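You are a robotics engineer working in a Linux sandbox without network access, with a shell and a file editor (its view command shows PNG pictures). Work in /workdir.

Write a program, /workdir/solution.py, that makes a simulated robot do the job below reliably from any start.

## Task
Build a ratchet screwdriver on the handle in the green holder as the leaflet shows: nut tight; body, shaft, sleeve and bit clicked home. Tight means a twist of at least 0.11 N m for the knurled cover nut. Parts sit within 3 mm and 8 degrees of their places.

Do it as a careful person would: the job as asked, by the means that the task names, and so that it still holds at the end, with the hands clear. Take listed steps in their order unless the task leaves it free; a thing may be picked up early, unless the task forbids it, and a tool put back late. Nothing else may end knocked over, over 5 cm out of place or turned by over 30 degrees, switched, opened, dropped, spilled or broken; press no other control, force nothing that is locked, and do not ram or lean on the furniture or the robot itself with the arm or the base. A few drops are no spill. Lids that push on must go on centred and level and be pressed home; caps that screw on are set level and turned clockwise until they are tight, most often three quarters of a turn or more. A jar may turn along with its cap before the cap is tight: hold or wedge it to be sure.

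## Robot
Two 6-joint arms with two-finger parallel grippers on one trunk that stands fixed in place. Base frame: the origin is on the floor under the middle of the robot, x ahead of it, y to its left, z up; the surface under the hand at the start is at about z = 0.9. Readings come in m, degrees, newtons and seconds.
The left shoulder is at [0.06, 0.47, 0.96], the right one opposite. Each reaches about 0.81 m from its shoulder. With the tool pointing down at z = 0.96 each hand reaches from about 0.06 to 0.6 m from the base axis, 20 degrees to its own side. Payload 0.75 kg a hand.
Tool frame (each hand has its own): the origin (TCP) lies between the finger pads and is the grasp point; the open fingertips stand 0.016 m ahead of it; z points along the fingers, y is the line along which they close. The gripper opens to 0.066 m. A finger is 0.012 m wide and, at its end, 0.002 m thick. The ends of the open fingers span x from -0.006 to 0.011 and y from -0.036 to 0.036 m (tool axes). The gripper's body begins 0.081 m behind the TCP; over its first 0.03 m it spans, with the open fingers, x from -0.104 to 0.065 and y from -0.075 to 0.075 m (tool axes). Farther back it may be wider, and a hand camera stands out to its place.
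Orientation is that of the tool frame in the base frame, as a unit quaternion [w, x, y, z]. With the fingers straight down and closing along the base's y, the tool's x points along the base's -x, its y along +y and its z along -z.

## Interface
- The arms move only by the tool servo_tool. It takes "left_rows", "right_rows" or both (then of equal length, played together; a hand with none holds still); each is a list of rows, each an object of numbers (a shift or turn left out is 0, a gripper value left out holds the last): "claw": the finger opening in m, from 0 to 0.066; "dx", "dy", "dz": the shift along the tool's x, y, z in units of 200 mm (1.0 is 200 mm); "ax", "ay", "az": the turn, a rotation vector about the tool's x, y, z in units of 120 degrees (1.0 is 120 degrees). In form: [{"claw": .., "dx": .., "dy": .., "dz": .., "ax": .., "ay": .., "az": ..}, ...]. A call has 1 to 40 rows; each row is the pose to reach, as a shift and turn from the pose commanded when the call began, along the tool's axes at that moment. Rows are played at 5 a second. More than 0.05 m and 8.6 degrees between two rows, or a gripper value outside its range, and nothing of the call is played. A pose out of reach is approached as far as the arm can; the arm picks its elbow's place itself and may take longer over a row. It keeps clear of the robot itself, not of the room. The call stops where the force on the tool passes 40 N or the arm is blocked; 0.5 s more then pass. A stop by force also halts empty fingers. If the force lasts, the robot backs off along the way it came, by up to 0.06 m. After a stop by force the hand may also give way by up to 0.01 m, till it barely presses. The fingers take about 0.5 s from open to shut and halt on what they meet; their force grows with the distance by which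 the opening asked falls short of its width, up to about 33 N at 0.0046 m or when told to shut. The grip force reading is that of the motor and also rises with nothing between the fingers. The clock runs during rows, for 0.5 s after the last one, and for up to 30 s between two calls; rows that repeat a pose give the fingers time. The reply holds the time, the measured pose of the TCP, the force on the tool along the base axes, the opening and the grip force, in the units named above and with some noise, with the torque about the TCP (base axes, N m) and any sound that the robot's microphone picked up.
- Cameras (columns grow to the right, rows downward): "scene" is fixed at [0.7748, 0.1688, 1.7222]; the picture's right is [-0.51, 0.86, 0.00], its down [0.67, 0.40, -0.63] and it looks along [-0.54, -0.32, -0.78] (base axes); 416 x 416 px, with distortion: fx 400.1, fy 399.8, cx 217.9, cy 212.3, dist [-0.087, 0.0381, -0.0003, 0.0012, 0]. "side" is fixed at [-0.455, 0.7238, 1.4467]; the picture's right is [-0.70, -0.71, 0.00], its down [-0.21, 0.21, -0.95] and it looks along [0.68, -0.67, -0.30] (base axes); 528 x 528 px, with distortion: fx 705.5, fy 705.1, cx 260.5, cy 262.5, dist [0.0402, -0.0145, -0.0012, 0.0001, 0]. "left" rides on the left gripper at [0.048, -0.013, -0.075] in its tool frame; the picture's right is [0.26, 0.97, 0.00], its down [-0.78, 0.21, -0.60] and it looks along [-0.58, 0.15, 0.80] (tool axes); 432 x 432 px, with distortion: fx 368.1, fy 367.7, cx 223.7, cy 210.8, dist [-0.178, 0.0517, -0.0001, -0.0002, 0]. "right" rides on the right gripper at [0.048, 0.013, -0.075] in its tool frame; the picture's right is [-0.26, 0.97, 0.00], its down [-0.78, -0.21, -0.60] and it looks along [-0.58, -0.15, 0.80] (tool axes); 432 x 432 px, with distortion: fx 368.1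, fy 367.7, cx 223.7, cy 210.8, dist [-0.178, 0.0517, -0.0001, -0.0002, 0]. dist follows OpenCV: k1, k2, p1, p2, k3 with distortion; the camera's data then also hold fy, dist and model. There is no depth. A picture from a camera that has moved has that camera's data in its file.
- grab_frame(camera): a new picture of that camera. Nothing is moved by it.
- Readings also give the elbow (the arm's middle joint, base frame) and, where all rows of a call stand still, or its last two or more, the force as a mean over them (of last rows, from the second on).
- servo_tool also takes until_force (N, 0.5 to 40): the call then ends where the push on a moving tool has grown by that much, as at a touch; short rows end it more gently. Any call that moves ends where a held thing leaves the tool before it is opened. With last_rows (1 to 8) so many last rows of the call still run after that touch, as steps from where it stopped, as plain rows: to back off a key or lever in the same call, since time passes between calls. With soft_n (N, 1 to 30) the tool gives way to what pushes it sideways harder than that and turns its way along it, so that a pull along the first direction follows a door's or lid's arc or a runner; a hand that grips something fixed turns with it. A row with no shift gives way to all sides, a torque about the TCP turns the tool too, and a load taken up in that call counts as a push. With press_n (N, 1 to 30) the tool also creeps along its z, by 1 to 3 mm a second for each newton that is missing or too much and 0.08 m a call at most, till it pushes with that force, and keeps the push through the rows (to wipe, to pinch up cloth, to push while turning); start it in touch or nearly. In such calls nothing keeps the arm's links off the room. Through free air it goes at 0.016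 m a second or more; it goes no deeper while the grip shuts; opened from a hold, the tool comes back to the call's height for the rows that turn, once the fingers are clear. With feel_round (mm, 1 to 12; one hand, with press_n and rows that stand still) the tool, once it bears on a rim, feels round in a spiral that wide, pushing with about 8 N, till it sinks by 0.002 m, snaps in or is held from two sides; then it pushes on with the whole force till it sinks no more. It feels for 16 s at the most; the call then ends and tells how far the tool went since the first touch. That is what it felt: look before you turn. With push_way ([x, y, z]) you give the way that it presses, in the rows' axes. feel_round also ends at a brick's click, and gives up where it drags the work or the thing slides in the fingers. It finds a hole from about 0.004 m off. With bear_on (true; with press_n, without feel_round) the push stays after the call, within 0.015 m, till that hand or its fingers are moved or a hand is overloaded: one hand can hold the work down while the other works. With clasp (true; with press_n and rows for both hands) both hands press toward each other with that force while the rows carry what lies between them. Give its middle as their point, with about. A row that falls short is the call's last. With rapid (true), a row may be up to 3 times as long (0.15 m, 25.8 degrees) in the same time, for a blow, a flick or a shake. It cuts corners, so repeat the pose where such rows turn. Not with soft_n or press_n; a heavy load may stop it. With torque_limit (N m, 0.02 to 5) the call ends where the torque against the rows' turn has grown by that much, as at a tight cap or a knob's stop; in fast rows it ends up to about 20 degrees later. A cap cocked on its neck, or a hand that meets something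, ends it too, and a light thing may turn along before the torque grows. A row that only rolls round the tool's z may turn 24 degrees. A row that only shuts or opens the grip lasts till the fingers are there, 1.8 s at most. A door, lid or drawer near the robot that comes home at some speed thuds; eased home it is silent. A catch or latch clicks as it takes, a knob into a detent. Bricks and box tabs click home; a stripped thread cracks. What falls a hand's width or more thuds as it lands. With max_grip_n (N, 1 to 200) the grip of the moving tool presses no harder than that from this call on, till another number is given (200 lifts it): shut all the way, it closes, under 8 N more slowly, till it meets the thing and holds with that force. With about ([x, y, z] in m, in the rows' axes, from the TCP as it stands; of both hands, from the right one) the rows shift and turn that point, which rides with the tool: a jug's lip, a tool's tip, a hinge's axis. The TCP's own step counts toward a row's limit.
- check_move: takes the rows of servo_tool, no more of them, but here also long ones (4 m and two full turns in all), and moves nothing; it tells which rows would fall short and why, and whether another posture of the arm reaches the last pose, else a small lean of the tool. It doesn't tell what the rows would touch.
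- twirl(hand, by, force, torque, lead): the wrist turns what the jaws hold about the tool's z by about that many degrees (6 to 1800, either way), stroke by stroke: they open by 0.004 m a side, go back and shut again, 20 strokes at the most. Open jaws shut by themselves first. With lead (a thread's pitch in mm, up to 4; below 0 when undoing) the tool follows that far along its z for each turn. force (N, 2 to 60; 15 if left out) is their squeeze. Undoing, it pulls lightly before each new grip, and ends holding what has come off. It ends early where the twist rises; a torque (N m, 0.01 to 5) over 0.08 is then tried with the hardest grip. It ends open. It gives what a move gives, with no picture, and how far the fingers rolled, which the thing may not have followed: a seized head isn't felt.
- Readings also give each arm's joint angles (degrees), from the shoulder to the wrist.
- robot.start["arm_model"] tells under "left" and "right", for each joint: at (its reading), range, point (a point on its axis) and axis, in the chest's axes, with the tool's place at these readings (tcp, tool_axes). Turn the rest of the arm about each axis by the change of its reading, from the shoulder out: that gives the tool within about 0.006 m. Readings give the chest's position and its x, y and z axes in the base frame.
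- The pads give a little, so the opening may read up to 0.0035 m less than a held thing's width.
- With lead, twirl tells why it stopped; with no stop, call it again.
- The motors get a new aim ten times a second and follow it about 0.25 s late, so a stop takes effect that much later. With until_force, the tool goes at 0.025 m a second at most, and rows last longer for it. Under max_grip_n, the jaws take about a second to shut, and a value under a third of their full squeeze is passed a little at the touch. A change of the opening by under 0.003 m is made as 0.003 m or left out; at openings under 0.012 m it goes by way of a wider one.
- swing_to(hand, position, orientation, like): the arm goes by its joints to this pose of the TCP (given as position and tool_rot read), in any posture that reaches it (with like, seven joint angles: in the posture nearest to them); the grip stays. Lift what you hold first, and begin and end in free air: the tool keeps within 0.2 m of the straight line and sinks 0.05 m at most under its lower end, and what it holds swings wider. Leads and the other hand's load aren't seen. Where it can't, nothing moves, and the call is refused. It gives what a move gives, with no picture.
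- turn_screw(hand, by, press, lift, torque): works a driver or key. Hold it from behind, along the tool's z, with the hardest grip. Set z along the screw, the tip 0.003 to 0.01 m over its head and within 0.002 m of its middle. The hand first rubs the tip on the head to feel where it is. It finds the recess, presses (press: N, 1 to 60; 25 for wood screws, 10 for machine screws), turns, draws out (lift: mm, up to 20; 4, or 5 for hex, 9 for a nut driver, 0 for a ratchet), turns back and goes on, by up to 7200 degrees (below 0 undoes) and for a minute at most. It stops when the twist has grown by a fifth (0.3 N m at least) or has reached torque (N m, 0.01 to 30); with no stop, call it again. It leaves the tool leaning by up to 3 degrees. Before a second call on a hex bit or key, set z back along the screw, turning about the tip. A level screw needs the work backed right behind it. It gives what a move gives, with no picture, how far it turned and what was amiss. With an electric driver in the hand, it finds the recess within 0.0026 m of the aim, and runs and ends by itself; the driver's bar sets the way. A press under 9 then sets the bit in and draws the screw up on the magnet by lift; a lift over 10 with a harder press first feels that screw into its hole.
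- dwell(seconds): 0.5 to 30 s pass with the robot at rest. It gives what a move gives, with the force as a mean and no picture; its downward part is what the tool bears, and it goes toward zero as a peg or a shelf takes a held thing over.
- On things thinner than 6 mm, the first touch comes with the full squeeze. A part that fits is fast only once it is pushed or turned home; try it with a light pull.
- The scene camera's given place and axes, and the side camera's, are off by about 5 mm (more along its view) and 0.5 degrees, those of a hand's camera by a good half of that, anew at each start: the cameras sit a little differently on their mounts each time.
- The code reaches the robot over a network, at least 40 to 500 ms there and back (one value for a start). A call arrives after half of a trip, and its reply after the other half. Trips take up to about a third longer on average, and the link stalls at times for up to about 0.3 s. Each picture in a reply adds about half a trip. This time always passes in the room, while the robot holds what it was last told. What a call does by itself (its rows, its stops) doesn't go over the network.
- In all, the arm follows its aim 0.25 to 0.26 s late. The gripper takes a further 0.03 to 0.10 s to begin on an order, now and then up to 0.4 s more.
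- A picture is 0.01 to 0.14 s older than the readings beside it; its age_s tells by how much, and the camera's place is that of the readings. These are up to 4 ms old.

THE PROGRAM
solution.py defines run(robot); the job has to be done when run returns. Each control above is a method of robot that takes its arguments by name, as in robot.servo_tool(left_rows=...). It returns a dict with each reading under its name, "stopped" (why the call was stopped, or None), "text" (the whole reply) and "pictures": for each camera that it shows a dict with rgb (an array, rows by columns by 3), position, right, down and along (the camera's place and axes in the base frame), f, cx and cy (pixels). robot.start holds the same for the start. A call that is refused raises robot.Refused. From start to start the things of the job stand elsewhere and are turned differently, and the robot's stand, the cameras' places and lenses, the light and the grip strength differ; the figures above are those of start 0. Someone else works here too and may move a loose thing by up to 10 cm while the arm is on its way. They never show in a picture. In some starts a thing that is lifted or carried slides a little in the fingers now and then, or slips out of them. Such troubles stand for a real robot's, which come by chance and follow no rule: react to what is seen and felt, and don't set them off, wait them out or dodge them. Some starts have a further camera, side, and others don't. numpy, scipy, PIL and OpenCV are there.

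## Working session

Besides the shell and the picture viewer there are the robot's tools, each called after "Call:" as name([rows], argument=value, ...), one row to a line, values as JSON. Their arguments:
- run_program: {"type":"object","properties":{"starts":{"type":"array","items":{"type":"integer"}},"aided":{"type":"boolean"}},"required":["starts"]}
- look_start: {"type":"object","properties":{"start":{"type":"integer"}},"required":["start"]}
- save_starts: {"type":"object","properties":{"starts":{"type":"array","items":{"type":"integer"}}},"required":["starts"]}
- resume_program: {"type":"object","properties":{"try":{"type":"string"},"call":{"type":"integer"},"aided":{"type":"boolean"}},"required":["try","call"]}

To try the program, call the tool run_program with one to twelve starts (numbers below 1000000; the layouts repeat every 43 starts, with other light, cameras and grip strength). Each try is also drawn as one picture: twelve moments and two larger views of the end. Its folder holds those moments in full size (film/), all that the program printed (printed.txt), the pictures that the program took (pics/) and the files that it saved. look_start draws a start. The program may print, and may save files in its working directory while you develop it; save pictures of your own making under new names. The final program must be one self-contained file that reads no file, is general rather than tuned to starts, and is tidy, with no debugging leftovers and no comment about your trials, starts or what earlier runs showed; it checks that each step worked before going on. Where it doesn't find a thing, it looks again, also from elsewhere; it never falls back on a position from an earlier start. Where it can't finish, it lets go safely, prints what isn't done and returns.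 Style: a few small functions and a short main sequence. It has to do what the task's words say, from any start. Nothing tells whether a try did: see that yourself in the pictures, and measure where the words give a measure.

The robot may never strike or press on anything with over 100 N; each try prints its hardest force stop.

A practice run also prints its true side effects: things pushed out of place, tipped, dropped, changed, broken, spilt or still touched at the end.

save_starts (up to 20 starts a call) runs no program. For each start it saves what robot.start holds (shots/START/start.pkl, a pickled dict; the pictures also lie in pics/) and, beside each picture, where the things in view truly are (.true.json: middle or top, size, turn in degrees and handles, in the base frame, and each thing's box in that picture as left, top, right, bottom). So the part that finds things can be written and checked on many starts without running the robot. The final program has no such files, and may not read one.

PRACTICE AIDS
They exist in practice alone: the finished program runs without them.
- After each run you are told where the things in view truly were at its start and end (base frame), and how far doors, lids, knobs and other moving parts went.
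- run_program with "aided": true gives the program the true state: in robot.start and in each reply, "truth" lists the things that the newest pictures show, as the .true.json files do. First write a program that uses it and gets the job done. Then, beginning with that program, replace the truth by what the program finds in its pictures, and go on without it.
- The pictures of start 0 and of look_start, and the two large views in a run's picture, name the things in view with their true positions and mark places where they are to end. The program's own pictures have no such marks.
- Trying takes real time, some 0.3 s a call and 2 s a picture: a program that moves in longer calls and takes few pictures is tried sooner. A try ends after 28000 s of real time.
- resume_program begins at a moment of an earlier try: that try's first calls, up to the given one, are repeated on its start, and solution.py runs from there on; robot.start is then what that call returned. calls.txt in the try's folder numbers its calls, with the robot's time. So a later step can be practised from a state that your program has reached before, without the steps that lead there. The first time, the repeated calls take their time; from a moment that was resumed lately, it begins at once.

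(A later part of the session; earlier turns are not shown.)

```bash
cd /workdir/src; wc -l *.py; cat mk.sh; cat a_geo.py b_vis.py
```

```text
  119 a_geo.py
  289 b_vis.py
   92 c_mod.py
  179 d_hand.py
  108 e_bench.py
  175 f_plan.py
  213 g_look.py
  264 h_work.py
    1 x_arg.py
  109 x_dbg.py
   11 x_res.py
 1560 total
cd /workdir/src; cat a_geo.py b_vis.py c_mod.py d_hand.py e_bench.py f_plan.py g_look.py h_work.py > ../dev/libx.py; cat ../dev/libx.py "$@" > ../solution.py; python -c "import ast;ast.parse(open('../solution.py').read())"
"""Builds the ratchet screwdriver on the handle in the green holder.

Poses are 4x4 matrices in the base frame, in metres; the sizes of things are in millimetres.
"""
from collections import namedtuple
from contextlib import suppress
from copy import copy
from itertools import combinations, product

import cv2
import numpy as np
from scipy.spatial import ConvexHull
from scipy.spatial.transform import Rotation

MM, DEG = 1e-3, np.pi / 180
UNITS = np.repeat([MM, DEG], 3)
TABLE = 0.9


class Mishap(Exception):
    """A step that has not worked."""


class NoWay(Mishap):
    """A move for which there is no plan."""


def require(condition, trouble):
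    if not condition:
        raise Mishap(trouble)


# ---------------------------------------------------------------- poses

def turn(vector):
    return cv2.Rodrigues(np.asarray(vector, float))[0]


def frame(place=(0, 0, 0), axes=np.eye(3)):
    pose = np.eye(4)
    pose[:3, :3], pose[:3, 3] = axes, place
    return pose


def shift(x=0, y=0, z=0):
    return frame(np.array([x, y, z]) * MM)


def spin(x=0, y=0, z=0):
    return frame(axes=turn(np.array([x, y, z]) * DEG))


def inv(pose):
    return frame(-pose[:3, :3].T @ pose[:3, 3], pose[:3, :3].T)


def apply(pose, points):
    return points @ pose[:3, :3].T + pose[:3, 3]


def nudged(pose, change):
    """The pose shifted and turned about its own origin by a 6-vector in its parent's axes."""
    return frame(pose[:3, 3] + change[:3], turn(change[3:]) @ pose[:3, :3])


def change(start, end):
    return np.r_[end[:3, 3] - start[:3, 3], Rotation.from_matrix(end[:3, :3] @ start[:3, :3].T).as_rotvec()]


def between(start, end, step, angle):
    """Poses along the straight way from start to end, at most step mm and angle degrees apart."""
    whole = change(start, end)
    count = int(max(np.linalg.norm(whole[:3]) / (step * MM), np.linalg.norm(whole[3:]) / (angle * DEG))) + 1
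    return [nudged(start, whole * (k + 1) / count) for k in range(count)]


def azimuth(vector):
    return np.arctan2(vector[1], vector[0]) / DEG


def turned(pose, step):
    """The pose turned about its own z in steps of so many degrees."""
    return np.array([pose @ spin(z=angle) for angle in range(0, 360, step)])


def grid(xs, ys, step, z=TABLE):
    return np.array([*product(np.arange(*xs, step * MM), np.arange(*ys, step * MM), [z])])


# ---------------------------------------------------------------- the arms' kinematics

SHOULDER = {'left': np.array([0.06, 0.47, 0.96]), 'right': np.array([0.06, -0.47, 0.96])}
UPPER_ARM, FOREARM, WRIST_TO_TCP, ELBOW_BEND = 0.3059, 0.3, 0.1997, 11.25 * DEG
RANGES = np.array([[-170, -100, 15, -170, 0, -166], [170, 66, 173, 170, 122, 166]]) * DEG


def forward(side, q):
    waist = turn([0, 0, q[0]])
    upper, fore = waist @ turn([0, q[1] + ELBOW_BEND, 0]), waist @ turn([0, q[1] + q[2], 0])
    axes = fore @ turn([0, 0, q[3]]) @ turn([0, q[4], 0]) @ turn([0, 0, q[5]])
    return frame(SHOULDER[side] + upper[:, 2] * UPPER_ARM + fore[:, 2] * FOREARM + axes[:, 2] * WRIST_TO_TCP, axes)


def joints(side, pose):
    """The joint angles for a pose of the TCP, or for a stack of them; beyond reach, those of the stretched arm."""
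    x, y, z = (pose[..., :3, 3] - pose[..., :3, 2] * WRIST_TO_TCP - SHOULDER[side]).T
    elbow = np.arccos(np.clip((x * x + y * y + z * z - UPPER_ARM ** 2 - FOREARM ** 2) / (2 * UPPER_ARM * FOREARM), -1, 1))
    waist = np.arctan2(y, x)
    upper = np.arctan2(np.hypot(x, y), z) - np.arctan2(FOREARM * np.sin(elbow), UPPER_ARM + FOREARM * np.cos(elbow))
    cw, sw, cf, sf = np.cos(waist), np.sin(waist), np.cos(upper + elbow), np.sin(upper + elbow)
    fore = np.array([[cw * cf, sw * cf, -sf], [-sw, cw, 0 * cw], [cw * sf, sw * sf, cf]])
    w = np.einsum('ij...,kj...->ik...', fore, pose[..., :3, :3].T)
    return np.array([waist, upper - ELBOW_BEND, elbow + ELBOW_BEND,
                     np.arctan2(w[1, 2], w[0, 2]), np.arccos(np.clip(w[2, 2], -1, 1)), np.arctan2(w[2, 1], -w[2, 0])]).T


def pointing(heading, lean):
    """Fingers down, leaning out along the heading by lean degrees, with the camera behind them."""
    return spin(z=heading) @ spin(y=180 - lean)


# ---------------------------------------------------------------- shapes, and fitting them to pictures

def polygon(radius, z, count=20, start=0):
    angles = start * DEG + np.arange(count) * 2 * np.pi / count
    return np.c_[radius * np.cos(angles), radius * np.sin(angles), np.full(count, z)]


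def hexagon(flats, z):
    return polygon(flats / np.sqrt(3), z, 6, 30)


def oblong(x, y, z):
    return np.array([[x, y, z], [-x, y, z], [-x, -y, z], [x, -y, z]], float)


class Shape:
    """The edges of a rigid thing, the convex blocks that it fills, points on their skin and the holes in their tops."""

    def __init__(self):
        self.lines, self.rings, self.walls, self.blocks, self.holes = [], [], [], [], []
        self.skin = np.zeros((0, 3))

    def mask(self):
        """The same without edges: it only hides other things."""
        mask = Shape()
        mask.blocks, mask.skin = self.blocks, self.skin
        return mask

    def path(self, points):
        self.lines += list(zip(points[:-1] * MM, points[1:] * MM))
        return self

    def loop(self, points):
        return self.path(np.r_[points, points[:1]])

    def ring(self, radius, z, at=(0, 0)):
        self.rings.append((radius * MM, np.array([*at, z]) * MM))
        return self

    def block(self, *points):
        hull = ConvexHull(np.vstack(points) * MM)
        self.blocks.append(np.unique(hull.equations.round(7), axis=0))
        corners = hull.points[hull.simplices]
        skin = np.linspace(corners, np.roll(corners, 1, 1), 10).reshape(-1, 3)
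        self.skin = np.vstack([self.skin, hull.points, skin[np.unique(skin // (5 * MM), axis=0, return_index=True)[1]]])
        return self

    def hole(self, mouth):
        self.holes.append((ConvexHull(mouth[:, :2] * MM).equations, mouth[0, 2] * MM))
        return self

    def cylinder(self, radius, low, high):
        self.walls.append((radius * MM, low * MM, high * MM))
        return self.block(polygon(radius, low), polygon(radius, high))

    def prism(self, low, high):
        self.lines += list(zip(low * MM, high * MM))
        return self.block(low, high)

    def edges(self, eye, step):
        """Points along the edges and the outline as seen from eye, and the edges' directions."""
        points, ways, lines = [np.zeros((0, 3))], [np.zeros((0, 3))], list(self.lines)
        for radius, low, high in self.walls:
            if radius < np.hypot(*eye[:2]):
                for a in np.arctan2(eye[1], eye[0]) + np.arccos(radius / np.hypot(*eye[:2])) * np.array([1, -1]):
                    lines.append(tuple(np.array([radius * np.cos(a), radius * np.sin(a), z]) for z in (low, high)))
        for a, b in lines:
            count = int(np.clip(np.linalg.norm(b - a) / step, 1, 60))
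            points.append(a + np.outer((np.arange(count) + 0.5) / count, b - a))
            ways.append(np.tile((b - a) / np.linalg.norm(b - a), (count, 1)))
        for radius, middle in self.rings:
            circle = polygon(1, 0, int(np.clip(2 * np.pi * radius / step, 10, 72)))
            points.append(circle * radius + middle)
            ways.append(circle[:, [1, 0, 2]] * [-1, 1, 0])
        return np.vstack(points), np.vstack(ways)

    def hides(self, eye, points, margin):
        hidden = np.zeros(len(points), bool)
        for planes in self.blocks:
            a, b = planes[:, :3] @ eye + planes[:, 3] - margin, points @ planes[:, :3].T + planes[:, 3] - margin
            cut = a / np.where(a == b, 1, a - b)
            enter, leave = np.where((a > 0) & (b <= 0), cut, 0).max(1), np.where((a <= 0) & (b > 0), cut, 1).min(1)
            hidden |= ~((a > 0) & (b > 0)).any(1) & (enter < leave)
        for sides, z in self.holes:
            mouth = points + (eye - points) * ((z - points[:, 2]) / (eye[2] - points[:, 2]))[:, None]
            inside = [(p[:, :2] @ sides[:, :2].T + sides[:, 2]).max(1) < 0.1 * MM for p in (points, mouth)]
            hidden &= ~((points[:, 2] < z) & inside[0] & inside[1] & (eye[2] > z))
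        return hidden

    def distance(self, points):
        """Roughly how far outside the shape each point lies."""
        return np.min([(points @ planes[:, :3].T + planes[:, 3]).max(1) for planes in self.blocks], axis=0)


class Picture:
    def __init__(self, data):
        self.rgb, self.size = data['rgb'], len(data['rgb'])
        self.lens = np.array([[data['f'], 0, data['cx']], [0, data['fy'], data['cy']], [0, 0, 1]])
        self.distortion = np.asarray(data['dist'], float)
        axes = np.array([data['right'], data['down'], data['along']]).T
        self.pose = frame(data['position'], Rotation.from_matrix(axes).as_matrix())
        self.smooth = cv2.GaussianBlur(self.rgb.astype(np.float32) + 25, (0, 0), 0.7)
        self.free, self.maps = np.ones((self.size, self.size), bool), {}

    def pixels(self, points):
        x, y = (points[..., k] / np.maximum(points[..., 2], 1e-3) for k in (0, 1))
        k1, k2, p1, p2, _ = self.distortion
        r2 = np.minimum(x * x + y * y, 2)
        gain = 1 + r2 * (k1 + r2 * k2)
        gain += 2 * (p1 * y + p2 * x)
        return np.stack([x * gain + p2 * r2, y * gain + p1 * r2], -1) * self.lens.diagonal()[:2] + self.lens[:2, 2]

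    def rays(self, pixels):
        flat = cv2.undistortPointsIter(np.asarray(pixels, float).reshape(-1, 1, 2), self.lens, self.distortion,
                                       None, None, (3, 20, 1e-6))[:, 0]
        return np.c_[flat, np.ones(len(flat))]

    def colours(self, pixels):
        pixels = pixels.astype(np.float32)
        return cv2.remap(self.smooth, pixels[..., 0], pixels[..., 1], cv2.INTER_LINEAR, borderMode=cv2.BORDER_REPLICATE)

    def outline(self, shapes, spacing=4):
        """The edge points in view of [(shape, pose in the camera)]: owners, places, pixels and normals."""
        found = []
        for k, (shape, pose) in enumerate(shapes):
            eye = inv(pose)[:3, 3]
            points, ways = shape.edges(eye, spacing * np.linalg.norm(eye) / self.lens[0, 0])
            placed = apply(pose, points)
            pixels = self.pixels(placed)
            along = self.pixels(apply(pose, points + ways * 1e-4)) - pixels
            length = np.linalg.norm(along, axis=1) + 1e-9
            ok = (pixels > 3).all(1) & (pixels < self.size - 4).all(1) & (length * placed[:, 2] > 2.5e-5 * self.lens[0, 0])
            ok &= placed[:, 2] > 0.02
            for other, where in shapes:
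                if ok.any():
                    margin = -0.2 * MM if other.lines or other.rings else 0.8 * MM
                    ok[ok] = ~other.hides(inv(where)[:3, 3], apply(inv(where), placed[ok]), margin)
            found.append((np.full(ok.sum(), k), placed[ok], pixels[ok], (along[:, ::-1] * [1, -1] / length[:, None])[ok]))
        return [np.concatenate(column) for column in zip(*found)]

    def cover(self, shapes):
        """Leaves what [(shape, pose in the camera)] fill out of the ratings."""
        cells = np.mgrid[1:self.size:3, 1:self.size:3].T
        far, taken = self.rays(cells) * 3, False
        for shape, pose in shapes:
            taken |= shape.hides(inv(pose)[:3, 3], apply(inv(pose), far), 1.2 * MM)
        taken = cv2.resize(np.float32(taken).reshape(cells.shape[:2]), self.free.shape)
        self.free, self.maps = self.free & (taken == 0), {}

    def shows(self, pixels):
        """Which of the pixels lie in the picture and aren't covered."""
        cells = np.clip(pixels + 1.5, 0, self.size + 1).astype(int)
        return np.pad(self.free, 1)[cells[..., 1], cells[..., 0]]

    def stands_out(self, inner, outer):
        """For rows of inner and outer pixels: up to 1, how far the inner alone differ from the outer ones' usual colour."""
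        hidden = [np.repeat(~self.shows(pixels)[..., None], 3, -1) for pixels in (inner, outer)]
        colours = [np.ma.array(np.log(self.colours(pixels)), mask=mask) for pixels, mask in zip((inner, outer), hidden)]
        ground, shares = np.ma.median(colours[1], axis=1, keepdims=True), []
        for ratio in (colour - ground for colour in colours):
            difference = np.sqrt(0.08 * ratio.mean(2) ** 2 + 3 * ratio.var(2))
            shares.append((difference ** 2 / (difference ** 2 + 0.06 ** 2)).mean(1).filled(0))
        return (shares[0] - shares[1]) * (hidden[1].mean((1, 2)) < 0.6)

    def rate(self, pixels, normals, blur):
        """How well each set of pixels lies on edges with these normals, give or take blur pixels."""
        if blur not in self.maps:
            light = cv2.GaussianBlur(np.log(self.smooth), (0, 0), 0.3 + blur / 6)
            gx, gy, maps = cv2.Sobel(light, -1, 1, 0) / 8, cv2.Sobel(light, -1, 0, 1) / 8, []
            for c, s, _ in polygon(1, 0, 16)[:8]:
                edge = np.maximum(np.linalg.norm(gx * c + gy * s, axis=2) - np.linalg.norm(gx * s - gy * c, axis=2), 0)
                edge = cv2.dilate(np.float32(edge / (edge + 0.04) * self.free), np.ones((blur // 2 * 2 + 1,) * 2))
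                edge = cv2.GaussianBlur(edge, (0, 0), blur * 0.6) - 0.7 * cv2.GaussianBlur(edge, (0, 0), 4 + 2 * blur)
                maps.append(np.pad(edge * self.free, 1))
            self.maps[blur] = np.array(maps)
        ways = np.round(np.arctan2(normals[:, 1], normals[:, 0]) * 8 / np.pi).astype(int) % 8
        cells = np.clip(pixels + 1.5, 0, self.size + 1).astype(int)
        return self.maps[blur][ways, cells[..., 1], cells[..., 0]].sum(-1) / (len(ways) + 10)

    def steps(self, pixels, normals, reach):
        """The offsets along the normals of the four strongest colour steps near each pixel, and their trust."""
        offsets = np.arange(-reach - 1.5, reach + 1.6, 0.5)
        line = pixels[:, None] + normals[:, None] * offsets[None, :, None]
        profile = sum(self.colours(line + normals[:, None, ::-1] * [k, -k]) for k in (-1.2, 0, 1.2)) / 3
        rise, level = profile[:, 2:] - profile[:, :-2], profile[:, 1:-1]
        light = rise.sum(2) / level.sum(2)
        power = np.sqrt(light ** 2 + 2 * ((rise / level - light[..., None]) ** 2).sum(2))
        slope = power * level.mean(2)
        a, b, c = slope[:, :-2], slope[:, 1:-1], slope[:, 2:]
        peaks = np.where((b > a) & (b >= c), power[:, 1:-1], 0)
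        places = offsets[2:-2] + np.clip(0.25 * (a - c) / np.minimum(a - 2 * b + c, -1e-9), -1, 1)
        best = np.argsort(-peaks, 1)[:, :4]
        places, peaks = np.take_along_axis(places, best, 1), np.take_along_axis(peaks, best, 1)
        return places, peaks ** 2 / (peaks ** 2 + 0.03 ** 2) * np.sqrt(peaks / (peaks[:, :1] + 1e-9))


def linearised(picture, scene, z):
    """The outline of scene(z): owners, pixels, normals, and how the pixels move with z."""
    shapes = scene(z)
    owners, placed, pixels, normals = picture.outline(shapes)
    slopes = []
    for unit in np.eye(len(z)):
        moves = np.array([pose @ inv(old) for (_, pose), (_, old) in zip(scene(z + 1e-3 * unit), shapes)])[owners]
        slopes.append((picture.pixels(np.einsum('nij,nj->ni', moves[:, :3, :3], placed) + moves[:, :3, 3]) - pixels) / 1e-3)
    return owners, pixels, normals, np.array(slopes)


def guesses(picture, scene, count):
    """Likely values of z, by rating random ones on ever sharper edges and breeding from the best."""
    _, pixels, normals, slopes = linearised(picture, scene, np.zeros(count))
    if len(pixels) < 8:
        return []
    few, random = slice(0, None, len(pixels) // 200 + 1), np.random.default_rng(0)
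    pixels, normals, slopes = pixels[few], normals[few], slopes[:, few]
    scatter = np.median(np.linalg.norm(slopes, axis=(0, 2))) + 0.1
    best, noise = np.zeros((1, count)), 1.2
    for blur in [blur for blur in (12, 7, 4, 2) if blur <= max(scatter, 2)]:
        for _ in range(2):
            z = best[random.integers(len(best), size=1500)] + random.normal(0, noise, (1500, count))
            rates = picture.rate(pixels + np.tensordot(z, slopes, 1), normals, blur) - 0.002 * (z ** 2).sum(1)
            best, noise = z[np.argsort(-rates)[:30]], min(noise * 0.7, 1.2 * blur / scatter)
    return [best[0]]


def refined(picture, scene, z):
    """Lays the outline of scene(z) on the nearest edges. Returns a score, z, the points' owners and their match."""
    for reach in (7, 4, 2.5):
        owners, pixels, normals, slopes = linearised(picture, scene, z)
        if len(owners) < 8:
            return 0, z, owners, np.zeros(len(owners))
        places, trust = picture.steps(pixels, normals, reach)
        slopes, step = (slopes * normals).sum(2).T, np.zeros(len(z))
        for width in np.geomspace(reach * 0.6, max(0.6, reach * 0.2), 10):
            misses = places - (slopes @ step)[:, None]
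            match = trust * np.exp(-0.5 * (misses / width) ** 2)
            weights = match / (match.sum(1, keepdims=True) + 0.2) / max(1.0, width * 1.5) ** 2
            normal = slopes.T @ (slopes * weights.sum(1)[:, None]) + np.eye(len(z))
            step += np.linalg.solve(normal, slopes.T @ (weights * misses).sum(1) - z - step)
        z = z + step
    return (match.max(1).sum() - z @ z / 2) / (len(match) + 5), z, owners, match.max(1)


def fit(picture, scene, spread):
    """Adjusts x, expected near 0 within spread, till the [(shape, pose)] of scene(x) lie on the picture's edges.

    Returns a score, x, and for each edge point its shape's index and how well it is matched."""
    def scaled(z):
        return scene(z * spread)

    starts = [np.zeros(len(spread))] + guesses(picture, scaled, len(spread))
    score, z, owners, match = max((refined(picture, scaled, z) for z in starts), key=lambda result: result[0])
    return score, z * spread, owners, match


def search(picture, view, shapes, attitudes, spots, blur):
    """The poses, best first, in which a group of [(shape, pose)] suits the picture: these attitudes on these spots."""
    spots, found = spots[picture.shows(picture.pixels(apply(view, spots)))], []
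    tiles = np.round(spots / (0.25 * (inv(view)[2, 3] - TABLE))) @ [1, 100, 0]
    for tile in (spots[tiles == number] for number in np.unique(tiles)):
        for attitude in attitudes:
            base = view @ frame(tile.mean(0)) @ attitude
            _, placed, _, normals = picture.outline([(shape, base @ pose) for shape, pose in shapes], 2 * blur)
            rates = picture.rate(picture.pixels(placed + (tile - tile.mean(0))[:, None] @ view[:3, :3].T), normals, blur)
            found.append((rates.max(), frame(tile[rates.argmax()]) @ attitude))
    return [pose for _, pose in sorted(found, key=lambda entry: -entry[0])]


def specks(picture, view, spots, size):
    """The few spots on which something of about this size seems to lie."""
    inner, outer = (picture.pixels(apply(view, spots[:, None] + polygon(radius, height, count) * MM))
                    for radius, height, count in ((1.5, 2.5, 5), (0.6 * size + 4, 0, 16)))
    rates, found = picture.stands_out(inner, outer), []
    while len(found) < 5 and rates.max(initial=0) > 0.15:
        found.append(spots[rates.argmax()])
        rates[np.linalg.norm(spots - found[-1], axis=1) < 0.7 * size * MM] = 0
    return found


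def distinctness(picture, points):
    """How well the figure of these points, given in the camera, stands out from what is round it."""
    pixels = picture.pixels(points)
    hull = ConvexHull(pixels)
    corners = pixels[hull.vertices]
    rim = np.linspace(corners, np.roll(corners, 1, 0), 8).reshape(-1, 2)
    outward = hull.equations[(rim @ hull.equations[:, :2].T + hull.equations[:, 2]).argmax(1), :2]
    inner = 0.8 * pixels + 0.2 * pixels.mean(0)
    return picture.stands_out(inner[None], (rim + outward * (3 + 0.6 / points[:, 2].mean()))[None])[0]
```

```bash
cd /workdir/src; cat c_mod.py d_hand.py e_bench.py
```

```text
# ---------------------------------------------------------------- the things

def body_shape():
    shape = Shape().prism(hexagon(12.7, 1), hexagon(12.7, 20)).cylinder(17.3, 20, 23.1).cylinder(15.3, 23.1, 43.2)
    shape.ring(17.3, 20).ring(17.3, 23.1).ring(15.3, 43.2).ring(14.45, 44).block(polygon(14.4, 44), polygon(14.4, 40))
    slot = np.array([[4.35, 7, 44], [4.35, 12.85, 44], [-4.35, 12.85, 44], [-4.35, 7, 44]])
    for side in ([1, 1, 1], [-1, -1, 1]):
        shape.path(slot * side).path(polygon(8.3, 44, 36, -55)[:12] * side).path(polygon(7.4, 43.1, 36, -50)[:11] * side)
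    return shape.hole(polygon(8.3, 44))


def board_shape():
    return Shape().loop(oblong(62, 140, 0)).ring(3.87, 0, SPARE_HOLE).block(oblong(62, 140, 0), oblong(62, 140, -25))


def holder_shape():
    shape = Shape().loop(oblong(37.55, 49.45, 7.8)).block(oblong(37.5, 49.5, 0), oblong(37.5, 49.5, 7.8))
    shape.cylinder(26.7, 7.8, 63.6).ring(26.7, 7.8).ring(26.7, 63.6).ring(20.35, 63.6)
    return shape.ring(4.1, 11.8, (0, 38.7)).ring(4.1, 11.8, (0, -38.7))


def handle_shape():
    shape = Shape().ring(17.0, 107).loop(hexagon(13.1, 105.5)).hole(polygon(9, 107))
    return shape.block(polygon(14, 47), polygon(14, 99)).block(polygon(17, 101), polygon(17, 107))


def leaflet_shape():
    sheet = np.array([[-95, 210, 6], [-95, -210, 6], [56, -210, 265], [56, 210, 265]], float)
    return Shape().loop(sheet).loop(oblong(96, 210, 2)).block(sheet, oblong(96, 210, 1))


def finger_shape():
    """The finger on the tool's +y side, shut."""
    near, far, thick = np.array([8.8, 0, 16.15]), np.array([-1, -0.1, 15.9]), np.array([0, 1.58, 0])
    inner, back, outer = np.array([18.7, 5.66, -36]), np.array([-22.95, 6, -45]), np.array([18.26, 23.36, -32])
    shape = Shape().path(np.array([inner, near, far, back])).path(np.array([near + thick, outer]))
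    shape.block(near, far, near + thick, far + thick, inner, back, outer, [-19, 25, -45])
    return shape.block([(x, y, z) for x, z in ((21, -38), (33, -50), (33, -70), (0, -70), (0, -38)) for y in (5, 50)])


def gripper_shape():
    """The rail, the two cameras and the wrist."""
    shape = Shape()
    for x, length, width, front, back in ((0, 32, 75, -72, -102), (48, 18, 24, -68, -95),
                                          (-65, 40, 24, -81, -128), (0, 36, 36, -100, -230)):
        shape.block(oblong(length, width, front) + [x, 0, 0], oblong(length, width, back) + [x, 0, 0])
    return shape


FINGER, GRIPPER, FOREARM_SHAPE = finger_shape(), gripper_shape(), Shape().block(polygon(37, 0, 8), polygon(37, -300, 8))
TIP = shift(3.9, 0, 16)

SHAPES = {
    'body': body_shape(),
    'bush': Shape().cylinder(7, 0.3, 11.7).ring(7, 0.3).ring(6.65, 12).ring(4.9, 12).ring(4.33, 11).hole(polygon(4.9, 12)),
    'pawl': Shape().prism(oblong(4, 2.5, 1), oblong(4, 2.5, 26)).loop(oblong(4, 2.5, 26)),
    'gear': Shape().cylinder(4, 0.8, 9).cylinder(6.95, 9, 17).cylinder(5.56, 17, 30.7).ring(6.95, 9).ring(6.95, 17)
    .ring(5.15, 31).loop(hexagon(6.6, 29.9)).hole(polygon(4.8, 31)),
    'collar': Shape().cylinder(19, 0, 13).ring(19, 0).ring(19, 13).ring(16.6, 13).ring(15.72, 11.9).ring(15.72, 0.8)
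    .hole(polygon(16.6, 13)),
    'nut': Shape().cylinder(19.4, 0, 15).ring(19.4, 0).ring(18.74, 18).ring(7.07, 18).ring(6.1, 16.85)
    .block(polygon(18.7, 18), polygon(18.7, 14)).hole(polygon(7.07, 18)),
    'shaft': Shape().prism(hexagon(6.35, 1), hexagon(6.35, 12)).cylinder(5.5, 12, 14.5).cylinder(4, 14.5, 58.4)
    .cylinder(5.3, 60, 73.2).ring(5.5, 12).ring(4, 58.4).ring(3.85, 74).ring(3.2, 73.5).hole(polygon(4.4, 74)),
    'magnet': Shape().cylinder(2.95, 0.6, 13.4).ring(2.95, 13.3),
    'sleeve': Shape().cylinder(7.5, 0.3, 28.5).ring(7.5, 0.3).ring(7.5, 28.5).ring(6.3, 30).loop(hexagon(6.6, 29))
    .hole(polygon(4.8, 30)),
    'bit': Shape().prism(hexagon(6.35, 0.5), hexagon(6.35, 14.5)).loop(hexagon(6.35, 0.3)).cylinder(2.85, 14.5, 20)
    .prism(polygon(2.85, 20, 4), polygon(0.7, 24.7, 4)),
}

# rack: its place on the board; seat: its place on the host; symmetry: degrees after which it fits again;
# grip, width, step: the height at which it is held, its width there, and the degrees between ways to hold it;
# mouth, depth: how far above the seat its foot meets the host, and where it is let go; push: the opening to click it with
Kind = namedtuple('Kind', 'name rack host seat symmetry height grip width step mouth depth push')
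KINDS = [
    Kind('body', (30, 100, -20), 'handle', (0, 0, 87), 180, 44, 32, 30.6, 15, 20, 2, 21),
    Kind('bush', (-30, 110, 0), 'body', (0, 0, 24), 30, 12, 6, 14, 15, 20, 16, None),
    Kind('pawl 1', (-30, 65, -9), 'body', (0, 10, 24), 180, 27, 16, 5, 180, 20, 7, None),
    Kind('pawl 2', (-30, 20, -9), 'body', (0, -10, 24), 180, 27, 16, 5, 180, 20, 7, None),
    Kind('gear', (30, 40, -9), 'body', (0, 0, 27), 60, 31, 22, 11.1, 15, 15, 4, None),
    Kind('collar', (30, -58, 0), 'body', (0, 0, 23.1), 360, 13, 3.5, 38, 15, 20, 0, None),
    Kind('nut', (30, -116, 0), 'body', (0, 0, 38), 30, 18, 5, 38.8, 15, 12, 4, None),
    Kind('shaft', (30, -10, -12), 'gear', (0, 0, 19), 60, 74, 62, 10.6, 15, 12, 3, 0),
    Kind('magnet', (-30, -25, -4), 'shaft', (0, 0, 65), 30, 14, 7.5, 5.9, 15, 9, 3, None),
    Kind('sleeve', (-30, -70, 0), 'shaft', (0, 0, 62), 60, 30, 18, 15, 15, 12, 2, 0),
    Kind('bit', None, 'sleeve', (0, 0, 17), 60, 25, 7, 6.35, 60, 13, 8.5, 14),
]
SPARE_HOLE = (-30, -115)
HOLES = np.array([kind.rack[:2] for kind in KINDS if kind.rack and kind.rack[2]] + [SPARE_HOLE])


# ---------------------------------------------------------------- the hands

PLAY = np.array([0.11, 1.0, 0.42, 0.17, 0.3, 0.17]) * DEG
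STIFFNESS = np.array([2.4, 2.65, 4.5, 0.9, 1.5, 0.15]) / DEG


class Hand:
    """One arm: its readings, corrected by what its camera has seen, and moves that allow for the joints' friction."""

    def __init__(self, robot, side):
        self.robot, self.side, self.reply = robot, side, robot.start
        self.aim, self.offsets, self.checked, self.clicked = self.reading(), np.zeros(6), None, False
        self.sag, self.play = np.array([0, 1.25, 0.25, 0, 0.1, 0]) * DEG, PLAY.copy()
        across = 1 if side == 'right' else -1
        self.rest = frame([0.28, -0.45 * across, 1.18]) @ pointing(0, 0)
        self.mount = shift(48.25, 12.8 * across, -74.3) @ spin(z=-165.16 * across) @ spin(y=36.65) @ spin(z=-90)
        self.mount = self.mount @ nudged(np.eye(4), self.mount_error())

    def mount_error(self):
        """How the camera sits on its mount, by the fingers in its first picture."""
        return fit(Picture(self.reply['pictures'][self.side]),
                   lambda x: self.fingers(inv(self.mount @ nudged(np.eye(4), x)), self.width(), FINGER),
                   np.array([2, 2, 4, 0.25, 0.25, 0.25]) * UNITS)[1]

    def read(self, name):
        return self.reply[f'{self.side}_{name}']

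    def reading(self):
        return frame(self.read('position'), Rotation.from_quat(np.roll(self.read('tool_rot'), -1)).as_matrix())

    def width(self):
        return self.read('gripper_width') / MM

    def angles(self):
        return joints(self.side, self.reading())

    def pose(self):
        return forward(self.side, self.angles() + self.offsets)

    def resting(self):
        return np.linalg.norm((self.pose() - self.rest)[:3, 3]) < 0.06

    def doubt(self):
        """By how many mm and degrees its pose may be off, after the way it has come since its camera checked it."""
        if self.checked is None:
            return np.repeat([6, 3], 3)
        return np.repeat([1, 0.3], 3) * min(0.5 + 0.04 * abs(self.angles() - self.checked).sum() / DEG, 4)

    def fingers(self, tool, opening, shape=FINGER.mask()):
        return [(shape, tool @ frame([0, side * opening * MM / 2, 0], np.diag([1, side, 1]))) for side in (1, -1)]

    def limbs(self, tool, opening):
        pitch, roll = joints(self.side, tool)[4:] / DEG
        wrist = tool @ frame([0, 0, -WRIST_TO_TCP]) @ spin(z=-roll) @ spin(y=-pitch)
        return self.fingers(tool, opening) + [(GRIPPER, tool), (FOREARM_SHAPE, wrist)]

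    def levers(self, point):
        """How far a point of the tool moves for each joint's turn."""
        q = self.angles() + self.offsets
        return np.array([(forward(self.side, q + 1e-5 * unit) - forward(self.side, q)) @ point[:, 3] / 1e-5
                         for unit in np.eye(6)])[:, :3]

    def snap(self):
        return Picture(self.robot.grab_frame(camera=self.side)['pictures'][self.side])

    def send(self, aims, opening=None, lag=30, **options):
        """Plays poses as rows; the arm has to end within lag mm of them."""
        for first in range(0, len(aims), 40):
            rows = []
            for aim in aims[first:first + 40]:
                amounts = change(np.eye(4), inv(self.aim) @ aim) / np.repeat([0.2, 120 * DEG], 3)
                rows.append(dict(zip(('dx', 'dy', 'dz', 'ax', 'ay', 'az'), map(float, amounts))))
                if opening is not None:
                    rows[-1]['claw'] = float(min(opening, 66) * MM)
            self.reply = self.robot.servo_tool(**{f'{self.side}_rows': rows}, **options)
            self.clicked |= 'snap' in self.reply['text']
            held = forward(self.side, self.angles() - self.sag)
            trouble = self.reply['stopped'] or np.linalg.norm(held[:3, 3] - aim[:3, 3]) > lag * MM and 'the arm is held back'
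            self.aim = held if trouble else aim
            require(not trouble, trouble)

    def swing(self, pose):
        """Through free air to a pose; this also makes sure where the arm is told to be."""
        rotation = np.roll(Rotation.from_matrix(pose[:3, :3]).as_quat(), 1)
        like = np.insert(joints(self.side, pose) / DEG, 2, 0)
        self.reply = self.robot.swing_to(hand=self.side, position=pose[:3, 3].tolist(), orientation=rotation.tolist(),
                                         like=like.tolist())
        self.aim = pose

    def grip(self, opening, force=200):
        self.send([self.aim] * 2, opening, max_grip_n=force)
        return self.width()

    def drive(self, goals, opening=None, learn=True):
        """Through joint angles: each joint is led by its play in the way it turns, and at the end eased again."""
        ways = np.clip(np.diff([self.angles(), *goals], axis=0) / (0.03 * DEG), -1, 1)
        for k in range(1, len(ways)):
            ways[k] = np.where(ways[k] == 0, ways[k - 1], ways[k])
        aims = [goal - self.sag + way * self.play for goal, way in zip(goals, ways)]
        aims = [forward(self.side, q) for q in aims + [aims[-1]] * 2 + [goals[-1] - self.sag]]
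        self.send([aim for pair in zip([self.aim] + aims, aims) for aim in between(*pair, 48, 8.4)], opening)
        if learn:
            miss = np.clip(self.angles() - goals[-1], -1.5 * DEG, 1.5 * DEG)
            lesson = np.array([0.2, 0.5, 0.25, 0.2, 0.25, 0.2]) * miss * (abs(ways[-1]) == 1)
            self.sag += 0.55 * lesson
            self.play = np.clip(self.play - 0.45 * lesson * ways[-1], 0.5 * PLAY, 1.7 * PLAY)

    def way(self, poses, step):
        """Poses along straight ways from here through the given ones, turning as the joints would."""
        way = []
        for start, end in zip((self.pose(), *poses), poses):
            first, last = joints(self.side, start), joints(self.side, end)
            count = int(max(np.linalg.norm(end[:3, 3] - start[:3, 3]) / MM, 4 * abs(last - first).max() / DEG) / step) + 1
            for place, q in zip(np.linspace(start[:3, 3], end[:3, 3], count + 1)[1:], np.linspace(first, last, count + 1)[1:]):
                way.append(forward(self.side, np.clip(joints(self.side, frame(place, forward(self.side, q)[:3, :3])), *RANGES)))
        return np.array(way)

    def move(self, *poses, step=20, opening=None, learn=True):
        self.drive(joints(self.side, self.way(poses, step)) - self.offsets, opening, learn)

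    def rise(self, height):
        self.move(shift(z=height) @ self.pose(), step=5)

    def finest_joints(self, point):
        """The shoulder, for the height, and the two joints that move a point of the tool sideways most finely."""
        levers = self.levers(point)
        lengths = np.linalg.norm(levers, axis=1) + 1e-6
        coarseness = PLAY * lengths / MM + 0.08 / lengths
        return max(([1, *pair] for pair in combinations((0, 2, 3, 4), 2)),
                   key=lambda trio: abs(np.linalg.det(levers[trio])) / lengths[trio].prod() / coarseness[trio[1:]].sum())

    def settle(self, goal, point, within, slack=1):
        """Brings a point of the tool to its goal: within so many mm sideways, and slack mm in height.

        The joints stick and slip, so the last bit is tried with few of them, from a run-up, till it fits."""
        for count in range(20):
            trio, miss = self.finest_joints(point), change(self.pose() @ point, goal @ point)
            per_mm = MM / np.linalg.norm(self.levers(point)[trio], axis=1)
            misses = np.linalg.solve(self.levers(point)[trio].T, miss[:3]) / per_mm
            needed = abs(misses) > np.array([slack, within, within]) * max(1, count / 10)
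            if (abs(misses) > [5, 3, 3]).any() or np.linalg.norm(miss[3:]) > 1.3 * DEG:
                self.move(goal)
            elif needed.any():
                run_up = -np.sign(misses) * [0, 2.4, 2.4] * (abs(misses) < 1.4)
                self.drive([self.angles() + step * needed * per_mm @ np.eye(6)[trio] for step in (run_up, run_up, misses)])
            else:
                break

    def above(self, goal, point):
        return (self.pose() @ point - goal @ point)[2, 3] / MM

    def dip(self, goal, point):
        """Down by the shoulder alone, so that no other joint slips, to the goal's height or till held up."""
        per_mm = np.eye(6)[1] * MM / np.linalg.norm(self.levers(point)[1])
        for extra in (0, 1.5, 3):
            rest = self.above(goal, point)
            if rest > 0.5:
                self.drive([self.angles() + per_mm * (rest + extra) * share for share in (0.3, 0.6, 1)], learn=False)

    def enter(self, goal, point):
        """Lines up a point of the tool so that the shoulder alone takes it through its goal, and does so."""
        per_mm = np.eye(6)[1] * MM / np.linalg.norm(self.levers(point)[1])
        self.settle(forward(self.side, joints(self.side, goal) - 4 * per_mm), point, 0.3, 2)
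        self.dip(shift(z=-2) @ goal, point)

    def sink(self, goal, point):
        """Straight down in short stages to the goal or till held up."""
        extra = 0
        while (rest := self.above(goal, point)) > 0.8 and extra < 7:
            self.move(shift(z=max(rest - 5, 0) - extra) @ goal, step=2, learn=False)
            extra = 0 if rest - self.above(goal, point) > 1 else extra + 2.5

    def press(self, point, force):
        """Pushes straight down with a point of the tool, each joint led by its share of the load, and eases again."""
        load = -self.levers(point)[:, 2] * force / STIFFNESS + np.eye(6)[1] * self.play
        for shares in ((0.2, 0.4, 0.6, 0.8, 1, 1, 1, 1), (0.6, 0.3, 0)):
            self.send([forward(self.side, self.angles() - self.sag + load * share) for share in shares], lag=150)


# ---------------------------------------------------------------- what is known of the bench

class Thing:
    """Something rigid, whose pose is kept relative to what carries it."""

    def __init__(self, name, shape, parent=None, local=np.eye(4), kind=None):
        self.name, self.shape, self.parent, self.local, self.kind = name, shape, parent, local, kind
        self.known, self.misfits = False, 0

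    def pose(self):
        return self.parent.pose() @ self.local if self.parent else self.local

    def root(self):
        return self.parent.root() if isinstance(self.parent, Thing) else self

    def points(self):
        return apply(self.pose(), self.shape.skin)

    def put(self, parent, pose):
        self.parent, self.local = parent, inv(parent.pose()) @ pose if parent else pose


class Bench:
    def __init__(self, robot):
        self.robot, self.left, self.right = robot, Hand(robot, 'left'), Hand(robot, 'right')
        self.hands = self.right, self.left
        self.board, self.holder = Thing('board', board_shape()), Thing('holder', holder_shape())
        self.leaflet = Thing('leaflet', leaflet_shape())
        self.handle = Thing('handle', handle_shape(), self.holder, shift(z=8))
        self.parts = [Thing(kind.name, SHAPES[kind.name.split()[0]], kind.rack and self.board, shift(*kind.rack or ()), kind)
                      for kind in KINDS]
        self.things = [self.board, self.holder, self.leaflet, self.handle, *self.parts]

    def known(self, but=None):
        return [thing for thing in self.things if thing.known and thing is not but]

    def host(self, part):
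        return next(thing for thing in self.things if thing.name == part.kind.host)

    def seat(self, part):
        return self.host(part).pose() @ shift(*part.kind.seat)

    def finished(self, but):
        """A copy with the other parts on their seats."""
        later = copy(self)
        later.things = [copy(thing) if thing.kind and thing is not but else thing for thing in self.things]
        for part in later.known(but):
            if part.kind:
                part.parent, part.local = later.host(part), shift(*part.kind.seat)
        return later

    def load(self, hand):
        return next((part for part in self.parts if part.parent is hand), None)

    def on_board(self, points):
        """How many mm inside the board's outline the points lie."""
        return (np.array([62, 140]) - abs(apply(inv(self.board.pose()), points)[..., :2]) / MM).min(-1)

    def off_holes(self, points):
        """How many mm from the nearest of the board's holes the points lie."""
        return np.linalg.norm(apply(inv(self.board.pose()), points)[:, None, :2] / MM - HOLES, axis=2).min(1)

    def ground(self, points):
        """The spots under these points: on the board, on the holder's foot or on the table."""
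        on_foot = (abs(apply(inv(self.holder.pose()), points)[:, :2]) < [37.5 * MM, 49.5 * MM]).all(1)
        return np.c_[points[:, :2], np.where(self.on_board(points) > 0, self.board.pose()[2, 3], TABLE + 7.8 * MM * on_foot)]


class Obstacles:
    """Things that the hands have to keep clear of."""

    def __init__(self, things):
        self.shapes = [(thing.shape, thing.pose()) for thing in things]
        self.large = [(shape, inv(pose)) for shape, pose in self.shapes if np.ptp(shape.skin, axis=0).max() > 0.09]
        self.points, self.rooms = np.vstack([np.zeros((0, 3)), *(thing.points() for thing in things)]), {}

    def room(self, hand, tool, opening, load=None):
        """The gap in mm between them and the hand with its load, less an allowance that grows away from the fingertips."""
        def least(gaps, points):
            allowance = np.minimum(0.06 * np.linalg.norm(points - (tool @ TIP)[:3, 3], axis=1), 10 * MM)
            return (gaps - allowance).min(initial=1) / MM

        key = hand.side, opening, (tool.round(5) + 0).tobytes()
        if key not in self.rooms:
            limbs = hand.limbs(tool, opening) + ([(load.shape, tool @ load.local)] if load else [])
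            own = np.vstack([apply(pose, shape.skin) for shape, pose in limbs])
            gaps = [least(own[:, 2] - TABLE, own)] + [least(shape.distance(apply(back, own)), own) for shape, back in self.large]
            for shape, pose in limbs:
                local = apply(inv(pose), self.points)
                near = ((local > shape.skin.min(0) - 0.03) & (local < shape.skin.max(0) + 0.03)).all(1)
                gaps.append(least(shape.distance(local[near]), self.points[near]))
            self.rooms[key] = min(gaps)
        return self.rooms[key]

    def near(self, pose):
        """Their points near a pose, other than those of the board."""
        return self.points[(abs(self.points - pose[:3, 3]).max(1) < 0.09) & (abs(self.points[:, 2] - TABLE - 0.025) > 1e-4)]

    def seen(self, hand, tool, points, opening=66):
        """Which of the points the hand's camera would see."""
        camera = tool @ hand.mount
        local = apply(inv(camera), points)
        seen = abs(local[:, :2]).max(1) < 0.52 * local[:, 2]
        for shape, pose in self.shapes + hand.fingers(tool, opening):
            seen[seen] = ~shape.hides((inv(pose) @ camera)[:3, 3], apply(inv(pose), points[seen]), -0.2 * MM)
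        return seen
```

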